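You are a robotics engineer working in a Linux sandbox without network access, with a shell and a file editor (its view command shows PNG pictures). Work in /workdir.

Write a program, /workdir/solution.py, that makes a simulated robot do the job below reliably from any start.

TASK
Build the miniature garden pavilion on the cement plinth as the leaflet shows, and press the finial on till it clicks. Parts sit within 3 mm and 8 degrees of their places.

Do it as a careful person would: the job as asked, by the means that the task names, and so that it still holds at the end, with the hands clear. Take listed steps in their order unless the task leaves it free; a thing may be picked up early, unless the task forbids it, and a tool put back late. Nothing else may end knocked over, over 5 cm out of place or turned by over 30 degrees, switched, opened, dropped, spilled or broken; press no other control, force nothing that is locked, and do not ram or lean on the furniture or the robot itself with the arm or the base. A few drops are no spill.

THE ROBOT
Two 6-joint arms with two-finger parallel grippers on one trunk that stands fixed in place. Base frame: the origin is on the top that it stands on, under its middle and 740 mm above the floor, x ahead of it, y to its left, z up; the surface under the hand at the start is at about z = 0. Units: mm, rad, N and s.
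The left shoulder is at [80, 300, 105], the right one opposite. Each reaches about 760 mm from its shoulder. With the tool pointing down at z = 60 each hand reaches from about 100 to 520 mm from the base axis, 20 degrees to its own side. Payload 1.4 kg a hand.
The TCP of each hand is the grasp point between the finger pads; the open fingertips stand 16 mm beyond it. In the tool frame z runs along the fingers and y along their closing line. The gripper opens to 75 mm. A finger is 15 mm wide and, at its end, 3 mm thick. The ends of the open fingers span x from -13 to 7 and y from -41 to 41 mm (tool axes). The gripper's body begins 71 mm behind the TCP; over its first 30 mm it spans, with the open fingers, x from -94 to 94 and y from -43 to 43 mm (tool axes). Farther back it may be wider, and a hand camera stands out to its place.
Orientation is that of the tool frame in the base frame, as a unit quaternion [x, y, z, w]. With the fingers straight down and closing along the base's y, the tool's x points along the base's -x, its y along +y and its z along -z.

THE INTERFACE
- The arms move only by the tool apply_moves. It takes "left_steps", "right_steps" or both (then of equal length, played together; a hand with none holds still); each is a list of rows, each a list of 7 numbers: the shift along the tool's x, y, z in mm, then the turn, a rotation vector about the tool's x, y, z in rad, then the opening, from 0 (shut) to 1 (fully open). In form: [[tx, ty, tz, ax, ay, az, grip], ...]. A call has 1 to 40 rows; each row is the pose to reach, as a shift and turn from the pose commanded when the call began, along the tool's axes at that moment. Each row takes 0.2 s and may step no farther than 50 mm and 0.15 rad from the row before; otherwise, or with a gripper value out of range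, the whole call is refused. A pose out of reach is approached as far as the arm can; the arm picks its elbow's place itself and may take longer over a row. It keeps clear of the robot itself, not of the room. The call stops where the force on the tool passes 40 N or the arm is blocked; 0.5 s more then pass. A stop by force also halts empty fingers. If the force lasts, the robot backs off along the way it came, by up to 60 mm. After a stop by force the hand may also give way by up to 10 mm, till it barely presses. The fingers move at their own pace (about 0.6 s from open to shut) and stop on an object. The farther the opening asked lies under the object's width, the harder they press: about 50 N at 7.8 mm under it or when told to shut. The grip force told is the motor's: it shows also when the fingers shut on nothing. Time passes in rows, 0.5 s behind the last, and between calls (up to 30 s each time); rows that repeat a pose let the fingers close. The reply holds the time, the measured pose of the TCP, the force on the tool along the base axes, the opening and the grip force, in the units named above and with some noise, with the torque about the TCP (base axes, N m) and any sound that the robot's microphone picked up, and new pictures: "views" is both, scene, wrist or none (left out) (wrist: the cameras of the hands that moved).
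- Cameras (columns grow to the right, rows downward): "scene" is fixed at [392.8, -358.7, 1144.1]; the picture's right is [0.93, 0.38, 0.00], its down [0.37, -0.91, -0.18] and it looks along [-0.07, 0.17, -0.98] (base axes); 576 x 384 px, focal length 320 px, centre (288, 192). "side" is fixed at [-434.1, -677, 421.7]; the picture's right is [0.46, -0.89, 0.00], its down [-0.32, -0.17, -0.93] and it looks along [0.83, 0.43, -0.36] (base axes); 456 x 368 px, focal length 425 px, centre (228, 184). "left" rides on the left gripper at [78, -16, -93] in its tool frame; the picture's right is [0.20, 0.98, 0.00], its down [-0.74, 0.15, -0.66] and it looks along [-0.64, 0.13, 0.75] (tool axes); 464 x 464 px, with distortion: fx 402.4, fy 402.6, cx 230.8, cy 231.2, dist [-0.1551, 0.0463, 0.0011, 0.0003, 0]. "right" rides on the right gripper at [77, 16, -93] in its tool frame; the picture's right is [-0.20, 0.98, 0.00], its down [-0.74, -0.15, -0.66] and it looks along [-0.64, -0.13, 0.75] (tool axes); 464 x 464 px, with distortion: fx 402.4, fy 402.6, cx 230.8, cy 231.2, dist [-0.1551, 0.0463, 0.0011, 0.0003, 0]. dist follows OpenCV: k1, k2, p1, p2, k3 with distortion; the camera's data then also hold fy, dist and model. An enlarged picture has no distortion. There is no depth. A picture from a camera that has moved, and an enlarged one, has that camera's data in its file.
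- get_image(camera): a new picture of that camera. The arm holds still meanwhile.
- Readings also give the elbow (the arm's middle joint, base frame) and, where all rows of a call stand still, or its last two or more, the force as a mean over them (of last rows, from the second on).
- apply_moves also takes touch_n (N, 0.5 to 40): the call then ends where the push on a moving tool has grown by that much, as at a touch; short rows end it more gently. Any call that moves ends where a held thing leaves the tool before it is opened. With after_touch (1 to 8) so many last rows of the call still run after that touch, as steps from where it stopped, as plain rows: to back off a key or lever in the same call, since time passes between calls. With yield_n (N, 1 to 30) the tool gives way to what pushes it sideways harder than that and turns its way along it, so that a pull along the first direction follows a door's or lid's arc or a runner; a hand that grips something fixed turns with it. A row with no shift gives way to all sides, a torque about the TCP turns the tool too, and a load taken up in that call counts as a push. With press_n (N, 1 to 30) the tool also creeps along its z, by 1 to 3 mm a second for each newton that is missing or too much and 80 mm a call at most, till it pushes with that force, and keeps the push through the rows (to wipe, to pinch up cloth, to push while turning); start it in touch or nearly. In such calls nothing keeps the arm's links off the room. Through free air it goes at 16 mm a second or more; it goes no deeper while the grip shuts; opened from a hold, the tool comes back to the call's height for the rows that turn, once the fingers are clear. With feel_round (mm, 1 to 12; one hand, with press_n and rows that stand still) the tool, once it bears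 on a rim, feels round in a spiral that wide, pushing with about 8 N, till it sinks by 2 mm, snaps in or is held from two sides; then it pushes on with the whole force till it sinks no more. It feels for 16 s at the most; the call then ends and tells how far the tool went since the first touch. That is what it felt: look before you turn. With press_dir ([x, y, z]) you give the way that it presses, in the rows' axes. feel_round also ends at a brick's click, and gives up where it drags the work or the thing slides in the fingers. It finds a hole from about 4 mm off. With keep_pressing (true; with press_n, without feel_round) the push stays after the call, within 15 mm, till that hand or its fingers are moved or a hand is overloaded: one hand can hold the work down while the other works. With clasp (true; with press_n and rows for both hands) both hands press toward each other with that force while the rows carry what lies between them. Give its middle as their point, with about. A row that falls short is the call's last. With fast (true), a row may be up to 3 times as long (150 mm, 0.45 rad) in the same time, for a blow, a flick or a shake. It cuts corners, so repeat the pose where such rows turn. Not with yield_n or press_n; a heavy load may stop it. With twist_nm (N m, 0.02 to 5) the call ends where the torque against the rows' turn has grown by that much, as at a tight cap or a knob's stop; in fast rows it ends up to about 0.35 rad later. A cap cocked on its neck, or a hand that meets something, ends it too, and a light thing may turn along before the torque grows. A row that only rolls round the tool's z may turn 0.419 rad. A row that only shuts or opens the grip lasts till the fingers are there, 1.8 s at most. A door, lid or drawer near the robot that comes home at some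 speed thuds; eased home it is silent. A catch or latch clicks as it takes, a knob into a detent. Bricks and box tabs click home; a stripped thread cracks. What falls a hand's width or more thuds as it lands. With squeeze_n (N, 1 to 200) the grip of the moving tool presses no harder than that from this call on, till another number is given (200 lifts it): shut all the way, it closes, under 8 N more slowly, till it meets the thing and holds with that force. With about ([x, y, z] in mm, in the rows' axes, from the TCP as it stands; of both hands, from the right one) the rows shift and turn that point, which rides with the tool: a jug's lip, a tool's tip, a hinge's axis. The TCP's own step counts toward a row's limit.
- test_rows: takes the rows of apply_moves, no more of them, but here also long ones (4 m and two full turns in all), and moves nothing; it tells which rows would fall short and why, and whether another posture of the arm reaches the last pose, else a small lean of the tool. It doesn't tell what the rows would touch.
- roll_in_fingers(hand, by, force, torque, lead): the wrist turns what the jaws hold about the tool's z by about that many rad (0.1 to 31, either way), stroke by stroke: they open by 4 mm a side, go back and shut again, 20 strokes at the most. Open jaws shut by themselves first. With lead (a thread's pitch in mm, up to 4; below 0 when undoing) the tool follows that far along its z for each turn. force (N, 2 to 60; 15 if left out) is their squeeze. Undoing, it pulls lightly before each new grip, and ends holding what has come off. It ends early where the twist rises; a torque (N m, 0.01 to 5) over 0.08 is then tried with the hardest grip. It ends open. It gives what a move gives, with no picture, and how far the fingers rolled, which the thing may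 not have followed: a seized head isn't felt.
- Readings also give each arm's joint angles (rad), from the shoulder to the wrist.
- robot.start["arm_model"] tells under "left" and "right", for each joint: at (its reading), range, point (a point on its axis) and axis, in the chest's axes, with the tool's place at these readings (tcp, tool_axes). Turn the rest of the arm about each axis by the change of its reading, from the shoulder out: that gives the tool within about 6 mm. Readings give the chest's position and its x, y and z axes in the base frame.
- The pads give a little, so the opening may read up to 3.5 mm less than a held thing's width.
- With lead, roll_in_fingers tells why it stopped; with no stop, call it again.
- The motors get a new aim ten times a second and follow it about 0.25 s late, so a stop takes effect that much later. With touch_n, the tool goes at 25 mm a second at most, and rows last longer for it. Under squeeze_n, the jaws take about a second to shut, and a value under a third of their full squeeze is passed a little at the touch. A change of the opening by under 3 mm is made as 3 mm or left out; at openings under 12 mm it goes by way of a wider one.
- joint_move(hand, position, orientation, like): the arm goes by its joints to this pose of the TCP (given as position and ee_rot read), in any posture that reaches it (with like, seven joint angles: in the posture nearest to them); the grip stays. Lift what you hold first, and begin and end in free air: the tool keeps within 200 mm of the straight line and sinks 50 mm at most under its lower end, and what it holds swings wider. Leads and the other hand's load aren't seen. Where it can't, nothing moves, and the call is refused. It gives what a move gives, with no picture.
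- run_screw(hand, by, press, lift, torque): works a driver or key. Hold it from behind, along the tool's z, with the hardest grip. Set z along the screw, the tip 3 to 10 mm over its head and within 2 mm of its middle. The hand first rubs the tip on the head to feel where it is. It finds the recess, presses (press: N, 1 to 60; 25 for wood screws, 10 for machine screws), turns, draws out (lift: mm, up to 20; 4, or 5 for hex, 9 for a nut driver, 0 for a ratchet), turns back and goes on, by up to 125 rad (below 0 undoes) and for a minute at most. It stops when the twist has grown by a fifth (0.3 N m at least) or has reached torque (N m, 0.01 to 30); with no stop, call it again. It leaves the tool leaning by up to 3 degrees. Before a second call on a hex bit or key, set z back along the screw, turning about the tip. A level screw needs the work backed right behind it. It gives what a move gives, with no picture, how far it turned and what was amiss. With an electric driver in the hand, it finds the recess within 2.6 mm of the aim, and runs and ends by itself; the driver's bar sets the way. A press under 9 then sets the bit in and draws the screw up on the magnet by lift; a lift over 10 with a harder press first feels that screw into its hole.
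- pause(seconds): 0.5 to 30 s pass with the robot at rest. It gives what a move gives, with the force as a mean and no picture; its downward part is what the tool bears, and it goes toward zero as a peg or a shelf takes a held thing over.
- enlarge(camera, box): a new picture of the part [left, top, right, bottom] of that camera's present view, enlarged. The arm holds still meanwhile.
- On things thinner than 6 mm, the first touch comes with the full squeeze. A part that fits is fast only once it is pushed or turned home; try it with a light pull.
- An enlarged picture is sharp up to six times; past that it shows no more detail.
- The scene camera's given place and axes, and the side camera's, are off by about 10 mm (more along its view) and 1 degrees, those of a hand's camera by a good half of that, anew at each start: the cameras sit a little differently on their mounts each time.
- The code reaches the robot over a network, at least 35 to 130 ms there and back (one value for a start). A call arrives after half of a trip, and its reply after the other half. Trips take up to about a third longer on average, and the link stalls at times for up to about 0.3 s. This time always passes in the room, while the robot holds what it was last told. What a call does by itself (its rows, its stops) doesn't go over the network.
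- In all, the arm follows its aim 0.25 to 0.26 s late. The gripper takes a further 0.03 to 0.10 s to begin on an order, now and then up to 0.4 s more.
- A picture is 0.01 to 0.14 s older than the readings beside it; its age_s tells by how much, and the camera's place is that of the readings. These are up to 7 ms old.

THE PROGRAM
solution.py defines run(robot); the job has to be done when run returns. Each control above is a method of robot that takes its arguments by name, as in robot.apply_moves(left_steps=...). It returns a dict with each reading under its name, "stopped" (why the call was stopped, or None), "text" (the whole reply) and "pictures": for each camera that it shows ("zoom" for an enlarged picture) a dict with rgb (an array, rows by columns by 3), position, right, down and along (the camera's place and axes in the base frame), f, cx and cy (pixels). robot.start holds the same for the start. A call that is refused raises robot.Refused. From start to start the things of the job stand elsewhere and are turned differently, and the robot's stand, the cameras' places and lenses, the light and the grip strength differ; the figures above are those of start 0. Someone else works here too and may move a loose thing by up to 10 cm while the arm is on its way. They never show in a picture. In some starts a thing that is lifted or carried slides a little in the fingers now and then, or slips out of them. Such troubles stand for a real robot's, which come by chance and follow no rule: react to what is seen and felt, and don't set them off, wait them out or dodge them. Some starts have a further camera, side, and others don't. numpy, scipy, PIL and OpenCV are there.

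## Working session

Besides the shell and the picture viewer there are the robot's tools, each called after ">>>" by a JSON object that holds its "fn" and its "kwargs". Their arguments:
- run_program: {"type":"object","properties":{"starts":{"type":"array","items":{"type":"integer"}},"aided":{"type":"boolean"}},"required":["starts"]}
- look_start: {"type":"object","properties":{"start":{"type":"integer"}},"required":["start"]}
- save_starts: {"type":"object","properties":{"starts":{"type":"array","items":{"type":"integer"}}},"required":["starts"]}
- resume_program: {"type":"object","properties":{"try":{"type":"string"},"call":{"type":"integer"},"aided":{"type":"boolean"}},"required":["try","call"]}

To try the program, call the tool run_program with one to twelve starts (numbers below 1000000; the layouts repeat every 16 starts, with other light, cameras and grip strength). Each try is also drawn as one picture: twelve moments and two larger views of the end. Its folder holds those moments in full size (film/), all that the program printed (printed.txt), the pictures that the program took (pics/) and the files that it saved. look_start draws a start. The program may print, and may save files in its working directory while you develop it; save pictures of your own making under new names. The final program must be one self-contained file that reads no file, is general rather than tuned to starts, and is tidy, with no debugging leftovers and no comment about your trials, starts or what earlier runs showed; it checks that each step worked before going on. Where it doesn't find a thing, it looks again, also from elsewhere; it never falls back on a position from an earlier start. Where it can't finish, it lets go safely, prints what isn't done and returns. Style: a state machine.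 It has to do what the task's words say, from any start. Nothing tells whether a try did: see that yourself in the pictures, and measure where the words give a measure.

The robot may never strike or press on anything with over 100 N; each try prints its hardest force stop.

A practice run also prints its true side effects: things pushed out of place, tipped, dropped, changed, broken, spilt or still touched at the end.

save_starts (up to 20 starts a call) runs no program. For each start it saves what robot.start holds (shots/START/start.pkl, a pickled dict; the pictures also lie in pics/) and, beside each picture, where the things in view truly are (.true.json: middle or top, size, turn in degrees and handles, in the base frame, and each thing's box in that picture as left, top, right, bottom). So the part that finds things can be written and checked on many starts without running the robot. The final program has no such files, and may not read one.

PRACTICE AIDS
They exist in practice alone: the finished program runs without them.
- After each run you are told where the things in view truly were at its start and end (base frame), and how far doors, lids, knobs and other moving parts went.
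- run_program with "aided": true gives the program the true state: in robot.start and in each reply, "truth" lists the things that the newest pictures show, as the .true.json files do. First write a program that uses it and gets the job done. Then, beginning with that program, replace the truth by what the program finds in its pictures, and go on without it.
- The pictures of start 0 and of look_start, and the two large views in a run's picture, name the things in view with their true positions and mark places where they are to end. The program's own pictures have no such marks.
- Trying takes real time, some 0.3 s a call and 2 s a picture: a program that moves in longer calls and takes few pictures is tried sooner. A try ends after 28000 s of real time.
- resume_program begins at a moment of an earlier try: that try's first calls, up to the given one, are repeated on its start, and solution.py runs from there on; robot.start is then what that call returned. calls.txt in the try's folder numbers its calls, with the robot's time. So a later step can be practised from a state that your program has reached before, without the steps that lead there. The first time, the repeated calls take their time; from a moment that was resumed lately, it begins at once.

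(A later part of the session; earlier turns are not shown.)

>>> {"fn": "run_program", "kwargs": {"starts": [168,169,170,171,172,173,174,175]}}

```text
start 168: the program ran to its end; ended at 1332 s after 964 calls; force stops 0; side effects: none; picture: runs/055_start168/film.png
truly, at the start (base frame, mm): cement plinth middle [402.0, -193.0, 15.0], turned -175.0 degrees; step block middle [222.0, -165.0, 10.0], turned 115.0 degrees; miniature table middle [194.0, -375.0, 19.0], turned 17.0 degrees; drum stool middle [105.0, -503.0, 13.0], turned -144.0 degrees; drum stool middle [218.0, -551.0, 13.0], turned 16.0 degrees; grooved post middle [230.0, 162.0, 56.0], turned -95.0 degrees; grooved post middle [225.0, 102.0, 56.0], turned -95.0 degrees; grooved post middle [220.0, 43.0, 56.0], turned -95.0 degrees; grooved post middle [216.0, -17.0, 56.0], turned -95.0 degrees; low railing middle [277.0, 123.0, 22.0], turned -95.0 degrees; low railing middle [268.0, 14.0, 22.0], turned -95.0 degrees; lattice screen middle [314.0, 65.0, 41.0], turned -95.0 degrees; beam frame middle [450.0, 113.0, 6.0], turned 153.0 degrees; large roof middle [604.0, -370.0, 32.0], turned 73.0 degrees; small roof middle [342.0, -549.0, 25.0], turned -36.0 degrees; finial middle [449.0, -332.0, 7.0], turned 75.0 degrees
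truly, at the end (base frame, mm): cement plinth middle [460.0, -143.0, 15.0], turned -175.0 degrees; step block middle [453.0, -71.0, 17.0], turned -175.0 degrees; miniature table middle [462.0, -161.0, 37.0], turned 104.0 degrees; drum stool middle [488.0, -141.0, 31.0], turned -72.0 degrees; drum stool middle [431.0, -146.0, 31.0], turned 104.0 degrees; grooved post middle [416.0, -211.0, 68.0], turned -175.0 degrees; grooved post middle [407.0, -112.0, 68.0], turned -175.0 degrees; grooved post middle [516.0, -203.0, 68.0], turned -175.0 degrees; grooved post middle [507.0, -103.0, 68.0], turned -175.0 degrees; low railing middle [411.0, -161.0, 46.0], turned -85.0 degrees; low railing middle [511.0, -153.0, 46.0], turned -85.0 degrees; lattice screen middle [466.0, -207.0, 65.0], turned -175.0 degrees; beam frame middle [461.0, -157.0, 116.0], turned -175.0 degrees; large roof middle [462.0, -157.0, 146.0], turned 96.0 degrees; small roof middle [461.0, -157.0, 196.0], turned 6.0 degrees; finial middle [461.0, -157.0, 225.0], turned -131.0 degrees
The step block is in its place.
The drum stool is in its place.
The drum stool is in its place.
The miniature table is in its place.
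The grooved post is in its place.
The grooved post is in its place.
The grooved post is in its place.
The grooved post is in its place.
The lattice screen is in its place.
withdraw: the right arm was stopped: row 21 (row 21: joint 4 at its end (1 is at the shoulder); short by 3.0 mm and 0.017 rad)
The low railing is in its place.
The low railing is in its place.
The beam frame is in its place.
The large roof is in its place.
The small roof is in its place.
The finial is in its place.
The pavilion is built, and the finial has clicked on.

start 169: the program ran to its end; ended at 2358 s after 1298 calls; force stops 0; side effects: none; picture: runs/055_start169/film.png
truly, at the start (base frame, mm): cement plinth middle [416.0, -223.0, 15.0], turned 85.0 degrees; step block middle [231.0, -293.0, 10.0], turned 1.0 degrees; miniature table middle [244.0, -209.0, 19.0], turned 102.0 degrees; drum stool middle [499.0, -475.0, 13.0], turned 4.0 degrees; drum stool middle [507.0, -550.0, 13.0], turned -53.0 degrees; grooved post middle [109.0, 77.0, 56.0], turned -58.0 degrees; grooved post middle [141.0, 26.0, 56.0], turned -58.0 degrees; grooved post middle [172.0, -25.0, 56.0], turned -58.0 degrees; grooved post middle [204.0, -76.0, 56.0], turned -58.0 degrees; low railing middle [170.0, 73.0, 22.0], turned -58.0 degrees; low railing middle [228.0, -20.0, 22.0], turned -58.0 degrees; lattice screen middle [234.0, 49.0, 41.0], turned -58.0 degrees; beam frame middle [424.0, -24.0, 6.0], turned -73.0 degrees; large roof middle [341.0, -474.0, 32.0], turned -16.0 degrees; small roof middle [177.0, -534.0, 25.0], turned 76.0 degrees; finial middle [613.0, -528.0, 7.0], turned -117.0 degrees
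truly, at the end (base frame, mm): cement plinth middle [416.0, -223.0, 15.0], turned 85.0 degrees; step block middle [487.0, -229.0, 17.0], turned 85.0 degrees; miniature table middle [397.0, -222.0, 37.0], turned 23.0 degrees; drum stool middle [412.0, -252.0, 31.0], turned 39.0 degrees; drum stool middle [417.0, -194.0, 31.0], turned -2.0 degrees; grooved post middle [355.0, -168.0, 68.0], turned -95.0 degrees; grooved post middle [446.0, -276.0, 68.0], turned 175.0 degrees; grooved post middle [347.0, -267.0, 68.0], turned -95.0 degrees; grooved post middle [455.0, -177.0, 68.0], turned -95.0 degrees; low railing middle [396.0, -272.0, 46.0], turned 175.0 degrees; low railing middle [405.0, -172.0, 46.0], turned 175.0 degrees; lattice screen middle [351.0, -218.0, 65.0], turned -95.0 degrees; beam frame middle [401.0, -222.0, 116.0], turned 175.0 degrees; large roof middle [262.0, -413.0, 33.0], turned 17.0 degrees; small roof middle [168.0, -540.0, 25.0], turned 74.0 degrees; finial middle [613.0, -528.0, 7.0], turned -117.0 degrees
The step block is in its place.
The drum stool is in its place.
The drum stool is in its place.
bring: the right arm was stopped: the held thing left the tool
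The miniature table is in its place.
The grooved post is in its place.
grasp: the right arm was stopped: the held thing left the tool
The grooved post is in its place.
bring: the right arm was stopped: the held thing left the tool
The grooved post is in its place.
The grooved post is in its place.
The lattice screen is in its place.
The low railing is in its place.
The low railing is in its place.
bring: the right arm was stopped: the held thing left the tool
The beam frame is in its place.
bring: the right arm was stopped: the held thing left the tool
Not found: large roof
Not found: large roof
Not found: large roof
Not found: large roof
Not found: large roof
Not put in place: large roof, small roof, finial

start 170: the program ran to its end; ended at 1173 s after 1020 calls; force stops 0; side effects: none; picture: runs/055_start170/film.png
truly, at the start (base frame, mm): cement plinth middle [495.0, 204.0, 15.0], turned 179.0 degrees; step block middle [286.0, 204.0, 10.0], turned -126.0 degrees; miniature table middle [368.0, 269.0, 19.0], turned 80.0 degrees; drum stool middle [210.0, 125.0, 13.0], turned -75.0 degrees; drum stool middle [198.0, -138.0, 13.0], turned -96.0 degrees; grooved post middle [165.0, 543.0, 56.0], turned -97.0 degrees; grooved post middle [158.0, 483.0, 56.0], turned -97.0 degrees; grooved post middle [151.0, 424.0, 56.0], turned -97.0 degrees; grooved post middle [144.0, 364.0, 56.0], turned -97.0 degrees; low railing middle [211.0, 502.0, 22.0], turned -97.0 degrees; low railing middle [198.0, 393.0, 22.0], turned -97.0 degrees; lattice screen middle [246.0, 443.0, 41.0], turned -97.0 degrees; beam frame middle [369.0, 429.0, 6.0], turned -17.0 degrees; large roof middle [466.0, -31.0, 32.0], turned 32.0 degrees; small roof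 middle [122.0, 142.0, 25.0], turned -148.0 degrees; finial middle [310.0, 75.0, 7.0], turned -40.0 degrees
truly, at the end (base frame, mm): cement plinth middle [469.0, 207.0, 15.0], turned -174.0 degrees; step block middle [461.0, 278.0, 17.0], turned -174.0 degrees; miniature table middle [471.0, 187.0, 37.0], turned 167.0 degrees; drum stool middle [497.0, 208.0, 31.0], turned -118.0 degrees; drum stool middle [440.0, 203.0, 31.0], turned -5.0 degrees; grooved post middle [526.0, 147.0, 68.0], turned -174.0 degrees; grooved post middle [515.0, 247.0, 68.0], turned -174.0 degrees; grooved post middle [147.0, 395.0, 50.0], turned -97.0 degrees; grooved post middle [143.0, 355.0, 56.0], turned -97.0 degrees; low railing middle [211.0, 503.0, 22.0], turned -97.0 degrees; low railing middle [198.0, 393.0, 22.0], turned -97.0 degrees; lattice screen middle [246.0, 443.0, 41.0], turned -97.0 degrees; beam frame middle [369.0, 429.0, 6.0], turned -17.0 degrees; large roof middle [466.0, -31.0, 32.0], turned 32.0 degrees; small roof middle [122.0, 142.0, 25.0], turned -148.0 degrees; finial middle [310.0, 75.0, 7.0], turned -40.0 degrees
The step block is in its place.
The drum stool is in its place.
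bring: the left arm was stopped: the held thing left the tool
The miniature table is in its place.
The drum stool is in its place.
The grooved post is in its place.
The grooved post is in its place.
grasp: the left arm was stopped: the held thing left the tool
pick: the grooved post is not where it was
Not found: grooved post
choose: neither hand can bring the grooved post to its place
Not found: grooved post
choose: neither hand can bring the grooved post to its place
Not found: grooved post
choose: neither hand can bring the grooved post to its place
Not put in place: grooved post, grooved post, lattice screen, low railing, low railing, beam frame, large roof, small roof, finial

start 171: the program ran to its end; ended at 1634 s after 1155 calls; force stops 0; side effects: none; picture: runs/055_start171/film.png
truly, at the start (base frame, mm): cement plinth middle [488.0, -225.0, 15.0], turned -4.0 degrees; step block middle [328.0, -163.0, 10.0], turned 146.0 degrees; miniature table middle [193.0, -271.0, 19.0], turned 98.0 degrees; drum stool middle [399.0, -441.0, 13.0], turned 169.0 degrees; drum stool middle [334.0, -596.0, 13.0], turned -3.0 degrees; grooved post middle [165.0, 117.0, 56.0], turned -57.0 degrees; grooved post middle [197.0, 66.0, 56.0], turned -57.0 degrees; grooved post middle [230.0, 16.0, 56.0], turned -57.0 degrees; grooved post middle [262.0, -35.0, 56.0], turned -57.0 degrees; low railing middle [226.0, 114.0, 22.0], turned -57.0 degrees; low railing middle [285.0, 22.0, 22.0], turned -57.0 degrees; lattice screen middle [291.0, 91.0, 41.0], turned -57.0 degrees; beam frame middle [452.0, 60.0, 6.0], turned 84.0 degrees; large roof middle [535.0, -521.0, 32.0], turned 112.0 degrees; small roof middle [186.0, -424.0, 25.0], turned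 74.0 degrees; finial middle [258.0, -627.0, 7.0], turned 56.0 degrees
truly, at the end (base frame, mm): cement plinth middle [502.0, -244.0, 15.0], turned -19.0 degrees; step block middle [479.0, -312.0, 17.0], turned -19.0 degrees; miniature table middle [509.0, -226.0, 37.0], turned 91.0 degrees; drum stool middle [475.0, -233.0, 31.0], turned -176.0 degrees; grooved post middle [443.0, -260.0, 68.0], turned 160.0 degrees; grooved post middle [476.0, -166.0, 68.0], turned 160.0 degrees; grooved post middle [538.0, -293.0, 68.0], turned -110.0 degrees; grooved post middle [571.0, -199.0, 68.0], turned -109.0 degrees; low railing middle [459.0, -213.0, 46.0], turned -109.0 degrees; low railing middle [554.0, -246.0, 46.0], turned -109.0 degrees; lattice screen middle [523.0, -182.0, 65.0], turned 161.0 degrees; beam frame middle [507.0, -230.0, 116.0], turned 71.0 degrees; large roof middle [508.0, -230.0, 146.0], turned 71.0 degrees; small roof middle [507.0, -230.0, 196.0], turned 71.0 degrees; finial middle [507.0, -230.0, 225.0], turned -179.0 degrees
bring: the right arm was stopped: the held thing left the tool
The step block is in its place.
The drum stool is in its place.
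The drum stool is in its place.
bring: the right arm was stopped: the held thing left the tool
The miniature table is in its place.
The grooved post is in its place.
The grooved post is in its place.
The grooved post is in its place.
The grooved post is in its place.
The lattice screen is in its place.
The low railing is in its place.
The low railing is in its place.
grasp: the right arm was stopped: the held thing left the tool
The beam frame is in its place.
bring: the right arm was stopped: the held thing left the tool
The large roof is in its place.
The small roof is in its place.
grasp: the right arm was stopped: the held thing left the tool
The finial is in its place.
The pavilion is built, and the finial has clicked on.

start 172: the program ran to its end; ended at 913 s after 640 calls; force stops 0; side effects: none; picture: runs/055_start172/film.png
truly, at the start (base frame, mm): cement plinth middle [406.0, -209.0, 15.0], turned -4.0 degrees; step block middle [255.0, -486.0, 10.0], turned 60.0 degrees; miniature table middle [272.0, -254.0, 19.0], turned -131.0 degrees; drum stool middle [168.0, -619.0, 13.0], turned -43.0 degrees; grooved post middle [150.0, 130.0, 56.0], turned -80.0 degrees; grooved post middle [160.0, 71.0, 56.0], turned -80.0 degrees; grooved post middle [171.0, 12.0, 56.0], turned -80.0 degrees; grooved post middle [181.0, -47.0, 56.0], turned -80.0 degrees; low railing middle [205.0, 105.0, 22.0], turned -80.0 degrees; low railing middle [224.0, -4.0, 22.0], turned -80.0 degrees; lattice screen middle [256.0, 58.0, 41.0], turned -80.0 degrees; beam frame middle [434.0, 105.0, 6.0], turned -68.0 degrees; large roof middle [417.0, -410.0, 32.0], turned -88.0 degrees; small roof middle [621.0, -477.0, 25.0], turned -15.0 degrees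; finial middle [173.0, -530.0, 7.0], turned -74.0 degrees; leaflet middle [638.0, 151.0, 133.0], turned -86.0 degrees
truly, at the end (base frame, mm): cement plinth middle [406.0, -209.0, 15.0], turned -4.0 degrees; step block middle [401.0, -280.0, 17.0], turned -5.0 degrees; miniature table middle [407.0, -190.0, 37.0], turned -131.0 degrees; drum stool middle [435.0, -211.0, 31.0], turned 82.0 degrees; grooved post middle [149.0, 94.0, 61.0], turned -46.0 degrees; grooved post middle [162.0, 62.0, 56.0], turned -80.0 degrees; grooved post middle [461.0, -148.0, 68.0], turned 176.0 degrees; grooved post middle [453.0, -248.0, 68.0], turned 176.0 degrees; low railing middle [205.0, 105.0, 22.0], turned -80.0 degrees; low railing middle [224.0, -4.0, 22.0], turned -80.0 degrees; lattice screen middle [256.0, 58.0, 41.0], turned -80.0 degrees; beam frame middle [434.0, 105.0, 6.0], turned -68.0 degrees; large roof middle [417.0, -410.0, 32.0], turned -88.0 degrees; small roof middle [621.0, -477.0, 25.0], turned -15.0 degrees; finial middle [173.0, -530.0, 7.0], turned -74.0 degrees
The step block is in its place.
The drum stool is in its place.
The drum stool is in its place.
The miniature table is in its place.
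The grooved post is in its place.
The grooved post is in its place.
grasp: the right arm was stopped: the held thing left the tool
grasp: the right arm was stopped: the held thing left the tool
pick: the grooved post is not where it was
pick: the grooved post is not where it was
pick: the grooved post is not where it was
pick: the grooved post is not where it was
pick: the grooved post is not where it was
pick: the grooved post is not where it was
pick: the grooved post is not where it was
Not put in place: grooved post, grooved post, lattice screen, low railing, low railing, beam frame, large roof, small roof, finial

start 173: the program ran to its end; ended at 1885 s after 1438 calls; force stops 0; side effects: none; picture: runs/055_start173/film.png
truly, at the start (base frame, mm): cement plinth middle [353.0, -99.0, 15.0], turned -101.0 degrees; step block middle [202.0, -372.0, 10.0], turned 133.0 degrees; miniature table middle [200.0, -219.0, 19.0], turned 52.0 degrees; drum stool middle [537.0, -457.0, 13.0], turned -172.0 degrees; grooved post middle [174.0, 230.0, 56.0], turned -76.0 degrees; grooved post middle [188.0, 171.0, 56.0], turned -76.0 degrees; grooved post middle [202.0, 113.0, 56.0], turned -76.0 degrees; grooved post middle [216.0, 55.0, 56.0], turned -76.0 degrees; low railing middle [231.0, 207.0, 22.0], turned -76.0 degrees; low railing middle [257.0, 101.0, 22.0], turned -76.0 degrees; lattice screen middle [284.0, 164.0, 41.0], turned -76.0 degrees; beam frame middle [443.0, 134.0, 6.0], turned -59.0 degrees; large roof middle [414.0, -315.0, 32.0], turned -88.0 degrees; small roof middle [295.0, -464.0, 25.0], turned -80.0 degrees; finial middle [541.0, -253.0, 7.0], turned -136.0 degrees; parts holder middle [239.0, 153.0, 9.0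], turned -76.0 degrees
truly, at the end (base frame, mm): cement plinth middle [353.0, -99.0, 15.0], turned -101.0 degrees; step block middle [282.0, -85.0, 17.0], turned -101.0 degrees; miniature table middle [372.0, -102.0, 37.0], turned 96.0 degrees; grooved post middle [408.0, -160.0, 68.0], turned 169.0 degrees; grooved post middle [328.0, -43.0, 68.0], turned -101.0 degrees; grooved post middle [427.0, -61.0, 68.0], turned 169.0 degrees; grooved post middle [310.0, -141.0, 68.0], turned 79.0 degrees; low railing middle [359.0, -150.0, 46.0], turned 169.0 degrees; low railing middle [377.0, -52.0, 46.0], turned 169.0 degrees; lattice screen middle [417.0, -110.0, 65.0], turned -101.0 degrees; beam frame middle [369.0, -101.0, 116.0], turned -101.0 degrees; large roof middle [368.0, -101.0, 146.0], turned -101.0 degrees; small roof middle [368.0, -101.0, 196.0], turned -11.0 degrees; finial middle [368.0, -101.0, 225.0], turned -79.0 degrees
bring: the right arm was stopped: the held thing left the tool
The step block is in its place.
The drum stool is in its place.
The drum stool is in its place.
grasp: the right arm was stopped: the held thing left the tool
The miniature table is in its place.
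grasp: the right arm was stopped: the held thing left the tool
The grooved post is in its place.
pick: the grooved post is not where it was
The grooved post is in its place.
The grooved post is in its place.
pick: the grooved post is not where it was
reach: the left arm was stopped: row 10 (row 10: the arm would meet the robot's body; short by 2.0 mm and 0.052 rad)
reach: the grooved post is not at the fingers
The grooved post is in its place.
The lattice screen is in its place.
The low railing is in its place.
The low railing is in its place.
The beam frame is in its place.
The large roof is in its place.
The small roof is in its place.
The finial is in its place.
The pavilion is built, and the finial has clicked on.

start 174: the program ran to its end; ended at 712 s after 438 calls; force stops 0; side effects: none; picture: runs/055_start174/film.png
truly, at the start (base frame, mm): cement plinth middle [469.0, -163.0, 15.0], turned 6.0 degrees; step block middle [303.0, -31.0, 10.0], turned -43.0 degrees; miniature table middle [312.0, -281.0, 19.0], turned 58.0 degrees; drum stool middle [230.0, -381.0, 13.0], turned 0.0 degrees; drum stool middle [347.0, -437.0, 13.0], turned 9.0 degrees; grooved post middle [141.0, 237.0, 56.0], turned -83.0 degrees; grooved post middle [149.0, 178.0, 56.0], turned -83.0 degrees; grooved post middle [156.0, 118.0, 56.0], turned -83.0 degrees; grooved post middle [163.0, 59.0, 56.0], turned -83.0 degrees; low railing middle [195.0, 209.0, 22.0], turned -83.0 degrees; low railing middle [209.0, 99.0, 22.0], turned -83.0 degrees; lattice screen middle [244.0, 159.0, 41.0], turned -83.0 degrees; beam frame middle [414.0, 139.0, 6.0], turned 70.0 degrees; large roof middle [562.0, -413.0, 32.0], turned -51.0 degrees; small roof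 middle [252.0, -134.0, 25.0], turned 5.0 degrees; leaflet middle [625.0, 294.0, 133.0], turned -93.0 degrees
truly, at the end (base frame, mm): cement plinth middle [469.0, -163.0, 15.0], turned 6.0 degrees; step block middle [476.0, -234.0, 17.0], turned 6.0 degrees; miniature table middle [443.0, -231.0, 34.0], turned -175.0 degrees; drum stool middle [440.0, -165.0, 31.0], turned 66.0 degrees; drum stool middle [497.0, -159.0, 31.0], turned 142.0 degrees; grooved post middle [141.0, 237.0, 56.0], turned -83.0 degrees; grooved post middle [149.0, 178.0, 56.0], turned -83.0 degrees; grooved post middle [156.0, 118.0, 56.0], turned -83.0 degrees; grooved post middle [163.0, 59.0, 56.0], turned -83.0 degrees; low railing middle [195.0, 209.0, 22.0], turned -83.0 degrees; low railing middle [209.0, 99.0, 22.0], turned -83.0 degrees; lattice screen middle [244.0, 159.0, 41.0], turned -83.0 degrees; beam frame middle [414.0, 139.0, 6.0], turned 70.0 degrees; large roof middle [562.0, -413.0, 32.0], turned -51.0 degrees; small roof middle [252.0, -134.0, 25.0], turned 5.0 degrees
The step block is in its place.
The drum stool is in its place.
The drum stool is in its place.
bring: the right arm was stopped: the held thing left the tool
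pick: the miniature table is not where it was
pick: the miniature table is not where it was
pick: the miniature table is not where it was
pick: the miniature table is not where it was
pick: the miniature table is not where it was
pick: the miniature table is not where it was
pick: the miniature table is not where it was
pick: the miniature table is not where it was
Not put in place: miniature table, grooved post, grooved post, grooved post, grooved post, lattice screen, low railing, low railing, beam frame, large roof, small roof, finial

start 175: the program ran to its end; ended at 1463 s after 977 calls; force stops 0; side effects: none; picture: runs/055_start175/film.png
truly, at the start (base frame, mm): cement plinth middle [340.0, -181.0, 15.0], turned -97.0 degrees; step block middle [308.0, -413.0, 10.0], turned 32.0 degrees; miniature table middle [507.0, -465.0, 19.0], turned 61.0 degrees; drum stool middle [247.0, -453.0, 13.0], turned 87.0 degrees; drum stool middle [99.0, -469.0, 13.0], turned -64.0 degrees; grooved post middle [239.0, 172.0, 56.0], turned -113.0 degrees; grooved post middle [216.0, 117.0, 56.0], turned -113.0 degrees; grooved post middle [192.0, 61.0, 56.0], turned -113.0 degrees; grooved post middle [169.0, 6.0, 56.0], turned -113.0 degrees; low railing middle [271.0, 120.0, 22.0], turned -113.0 degrees; low railing middle [229.0, 19.0, 22.0], turned -113.0 degrees; lattice screen middle [289.0, 53.0, 41.0], turned -113.0 degrees; beam frame middle [450.0, 23.0, 6.0], turned -92.0 degrees; large roof middle [574.0, -314.0, 32.0], turned 137.0 degrees; small roof middle [380.0, -619.0, 25.0], turned 17.0 degrees; finial middle [305.0, -325.0, 7.0], turned -12.0 degrees
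truly, at the end (base frame, mm): cement plinth middle [340.0, -181.0, 15.0], turned -97.0 degrees; step block middle [268.0, -172.0, 17.0], turned -97.0 degrees; drum stool middle [344.0, -152.0, 31.0], turned 145.0 degrees; drum stool middle [337.0, -210.0, 31.0], turned 115.0 degrees; grooved post middle [299.0, -226.0, 68.0], turned 173.0 degrees; grooved post middle [398.0, -239.0, 68.0], turned 173.0 degrees; grooved post middle [312.0, -127.0, 68.0], turned 173.0 degrees; grooved post middle [411.0, -139.0, 68.0], turned 173.0 degrees; low railing middle [349.0, -232.0, 46.0], turned 173.0 degrees; low railing middle [361.0, -133.0, 46.0], turned 173.0 degrees; lattice screen middle [404.0, -189.0, 65.0], turned -97.0 degrees; beam frame middle [356.0, -183.0, 116.0], turned -97.0 degrees; large roof middle [356.0, -183.0, 146.0], turned 83.0 degrees; small roof middle [356.0, -183.0, 196.0], turned 83.0 degrees; finial middle [356.0, -183.0, 225.0], turned -164.0 degrees
The step block is in its place.
The drum stool is in its place.
The drum stool is in its place.
The miniature table is in its place.
The grooved post is in its place.
The grooved post is in its place.
The grooved post is in its place.
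The grooved post is in its place.
The lattice screen is in its place.
The low railing is in its place.
The low railing is in its place.
bring: the right arm was stopped: the held thing left the tool
The beam frame is in its place.
bring: the right arm was stopped: the held thing left the tool
The large roof is in its place.
The small roof is in its place.
grasp: the right arm was stopped: the held thing left the tool
The finial is in its place.
The pavilion is built, and the finial has clicked on.
```

```bash
cd /workdir; wc -l src/*; ls runs | tail -20; cat resume.txt 2>/dev/null
```

```text
   106 src/10_geometry.py
   133 src/20_shape.py
   166 src/25_parts.py
   103 src/30_belief.py
   258 src/35_vision.py
   136 src/40_chain.py
   230 src/45_arm.py
   171 src/50_room.py
   373 src/60_world.py
   150 src/70_plan.py
    96 src/75_pull.py
   610 src/80_job.py
  2532 total
050_start157
051_start160
051_start161
051_start162
051_start163
051_start164
051_start165
051_start166
051_start167
052_start167
053_start167
054_start167
055_start168
055_start169
055_start170
055_start171
055_start172
055_start173
055_start174
055_start175
```

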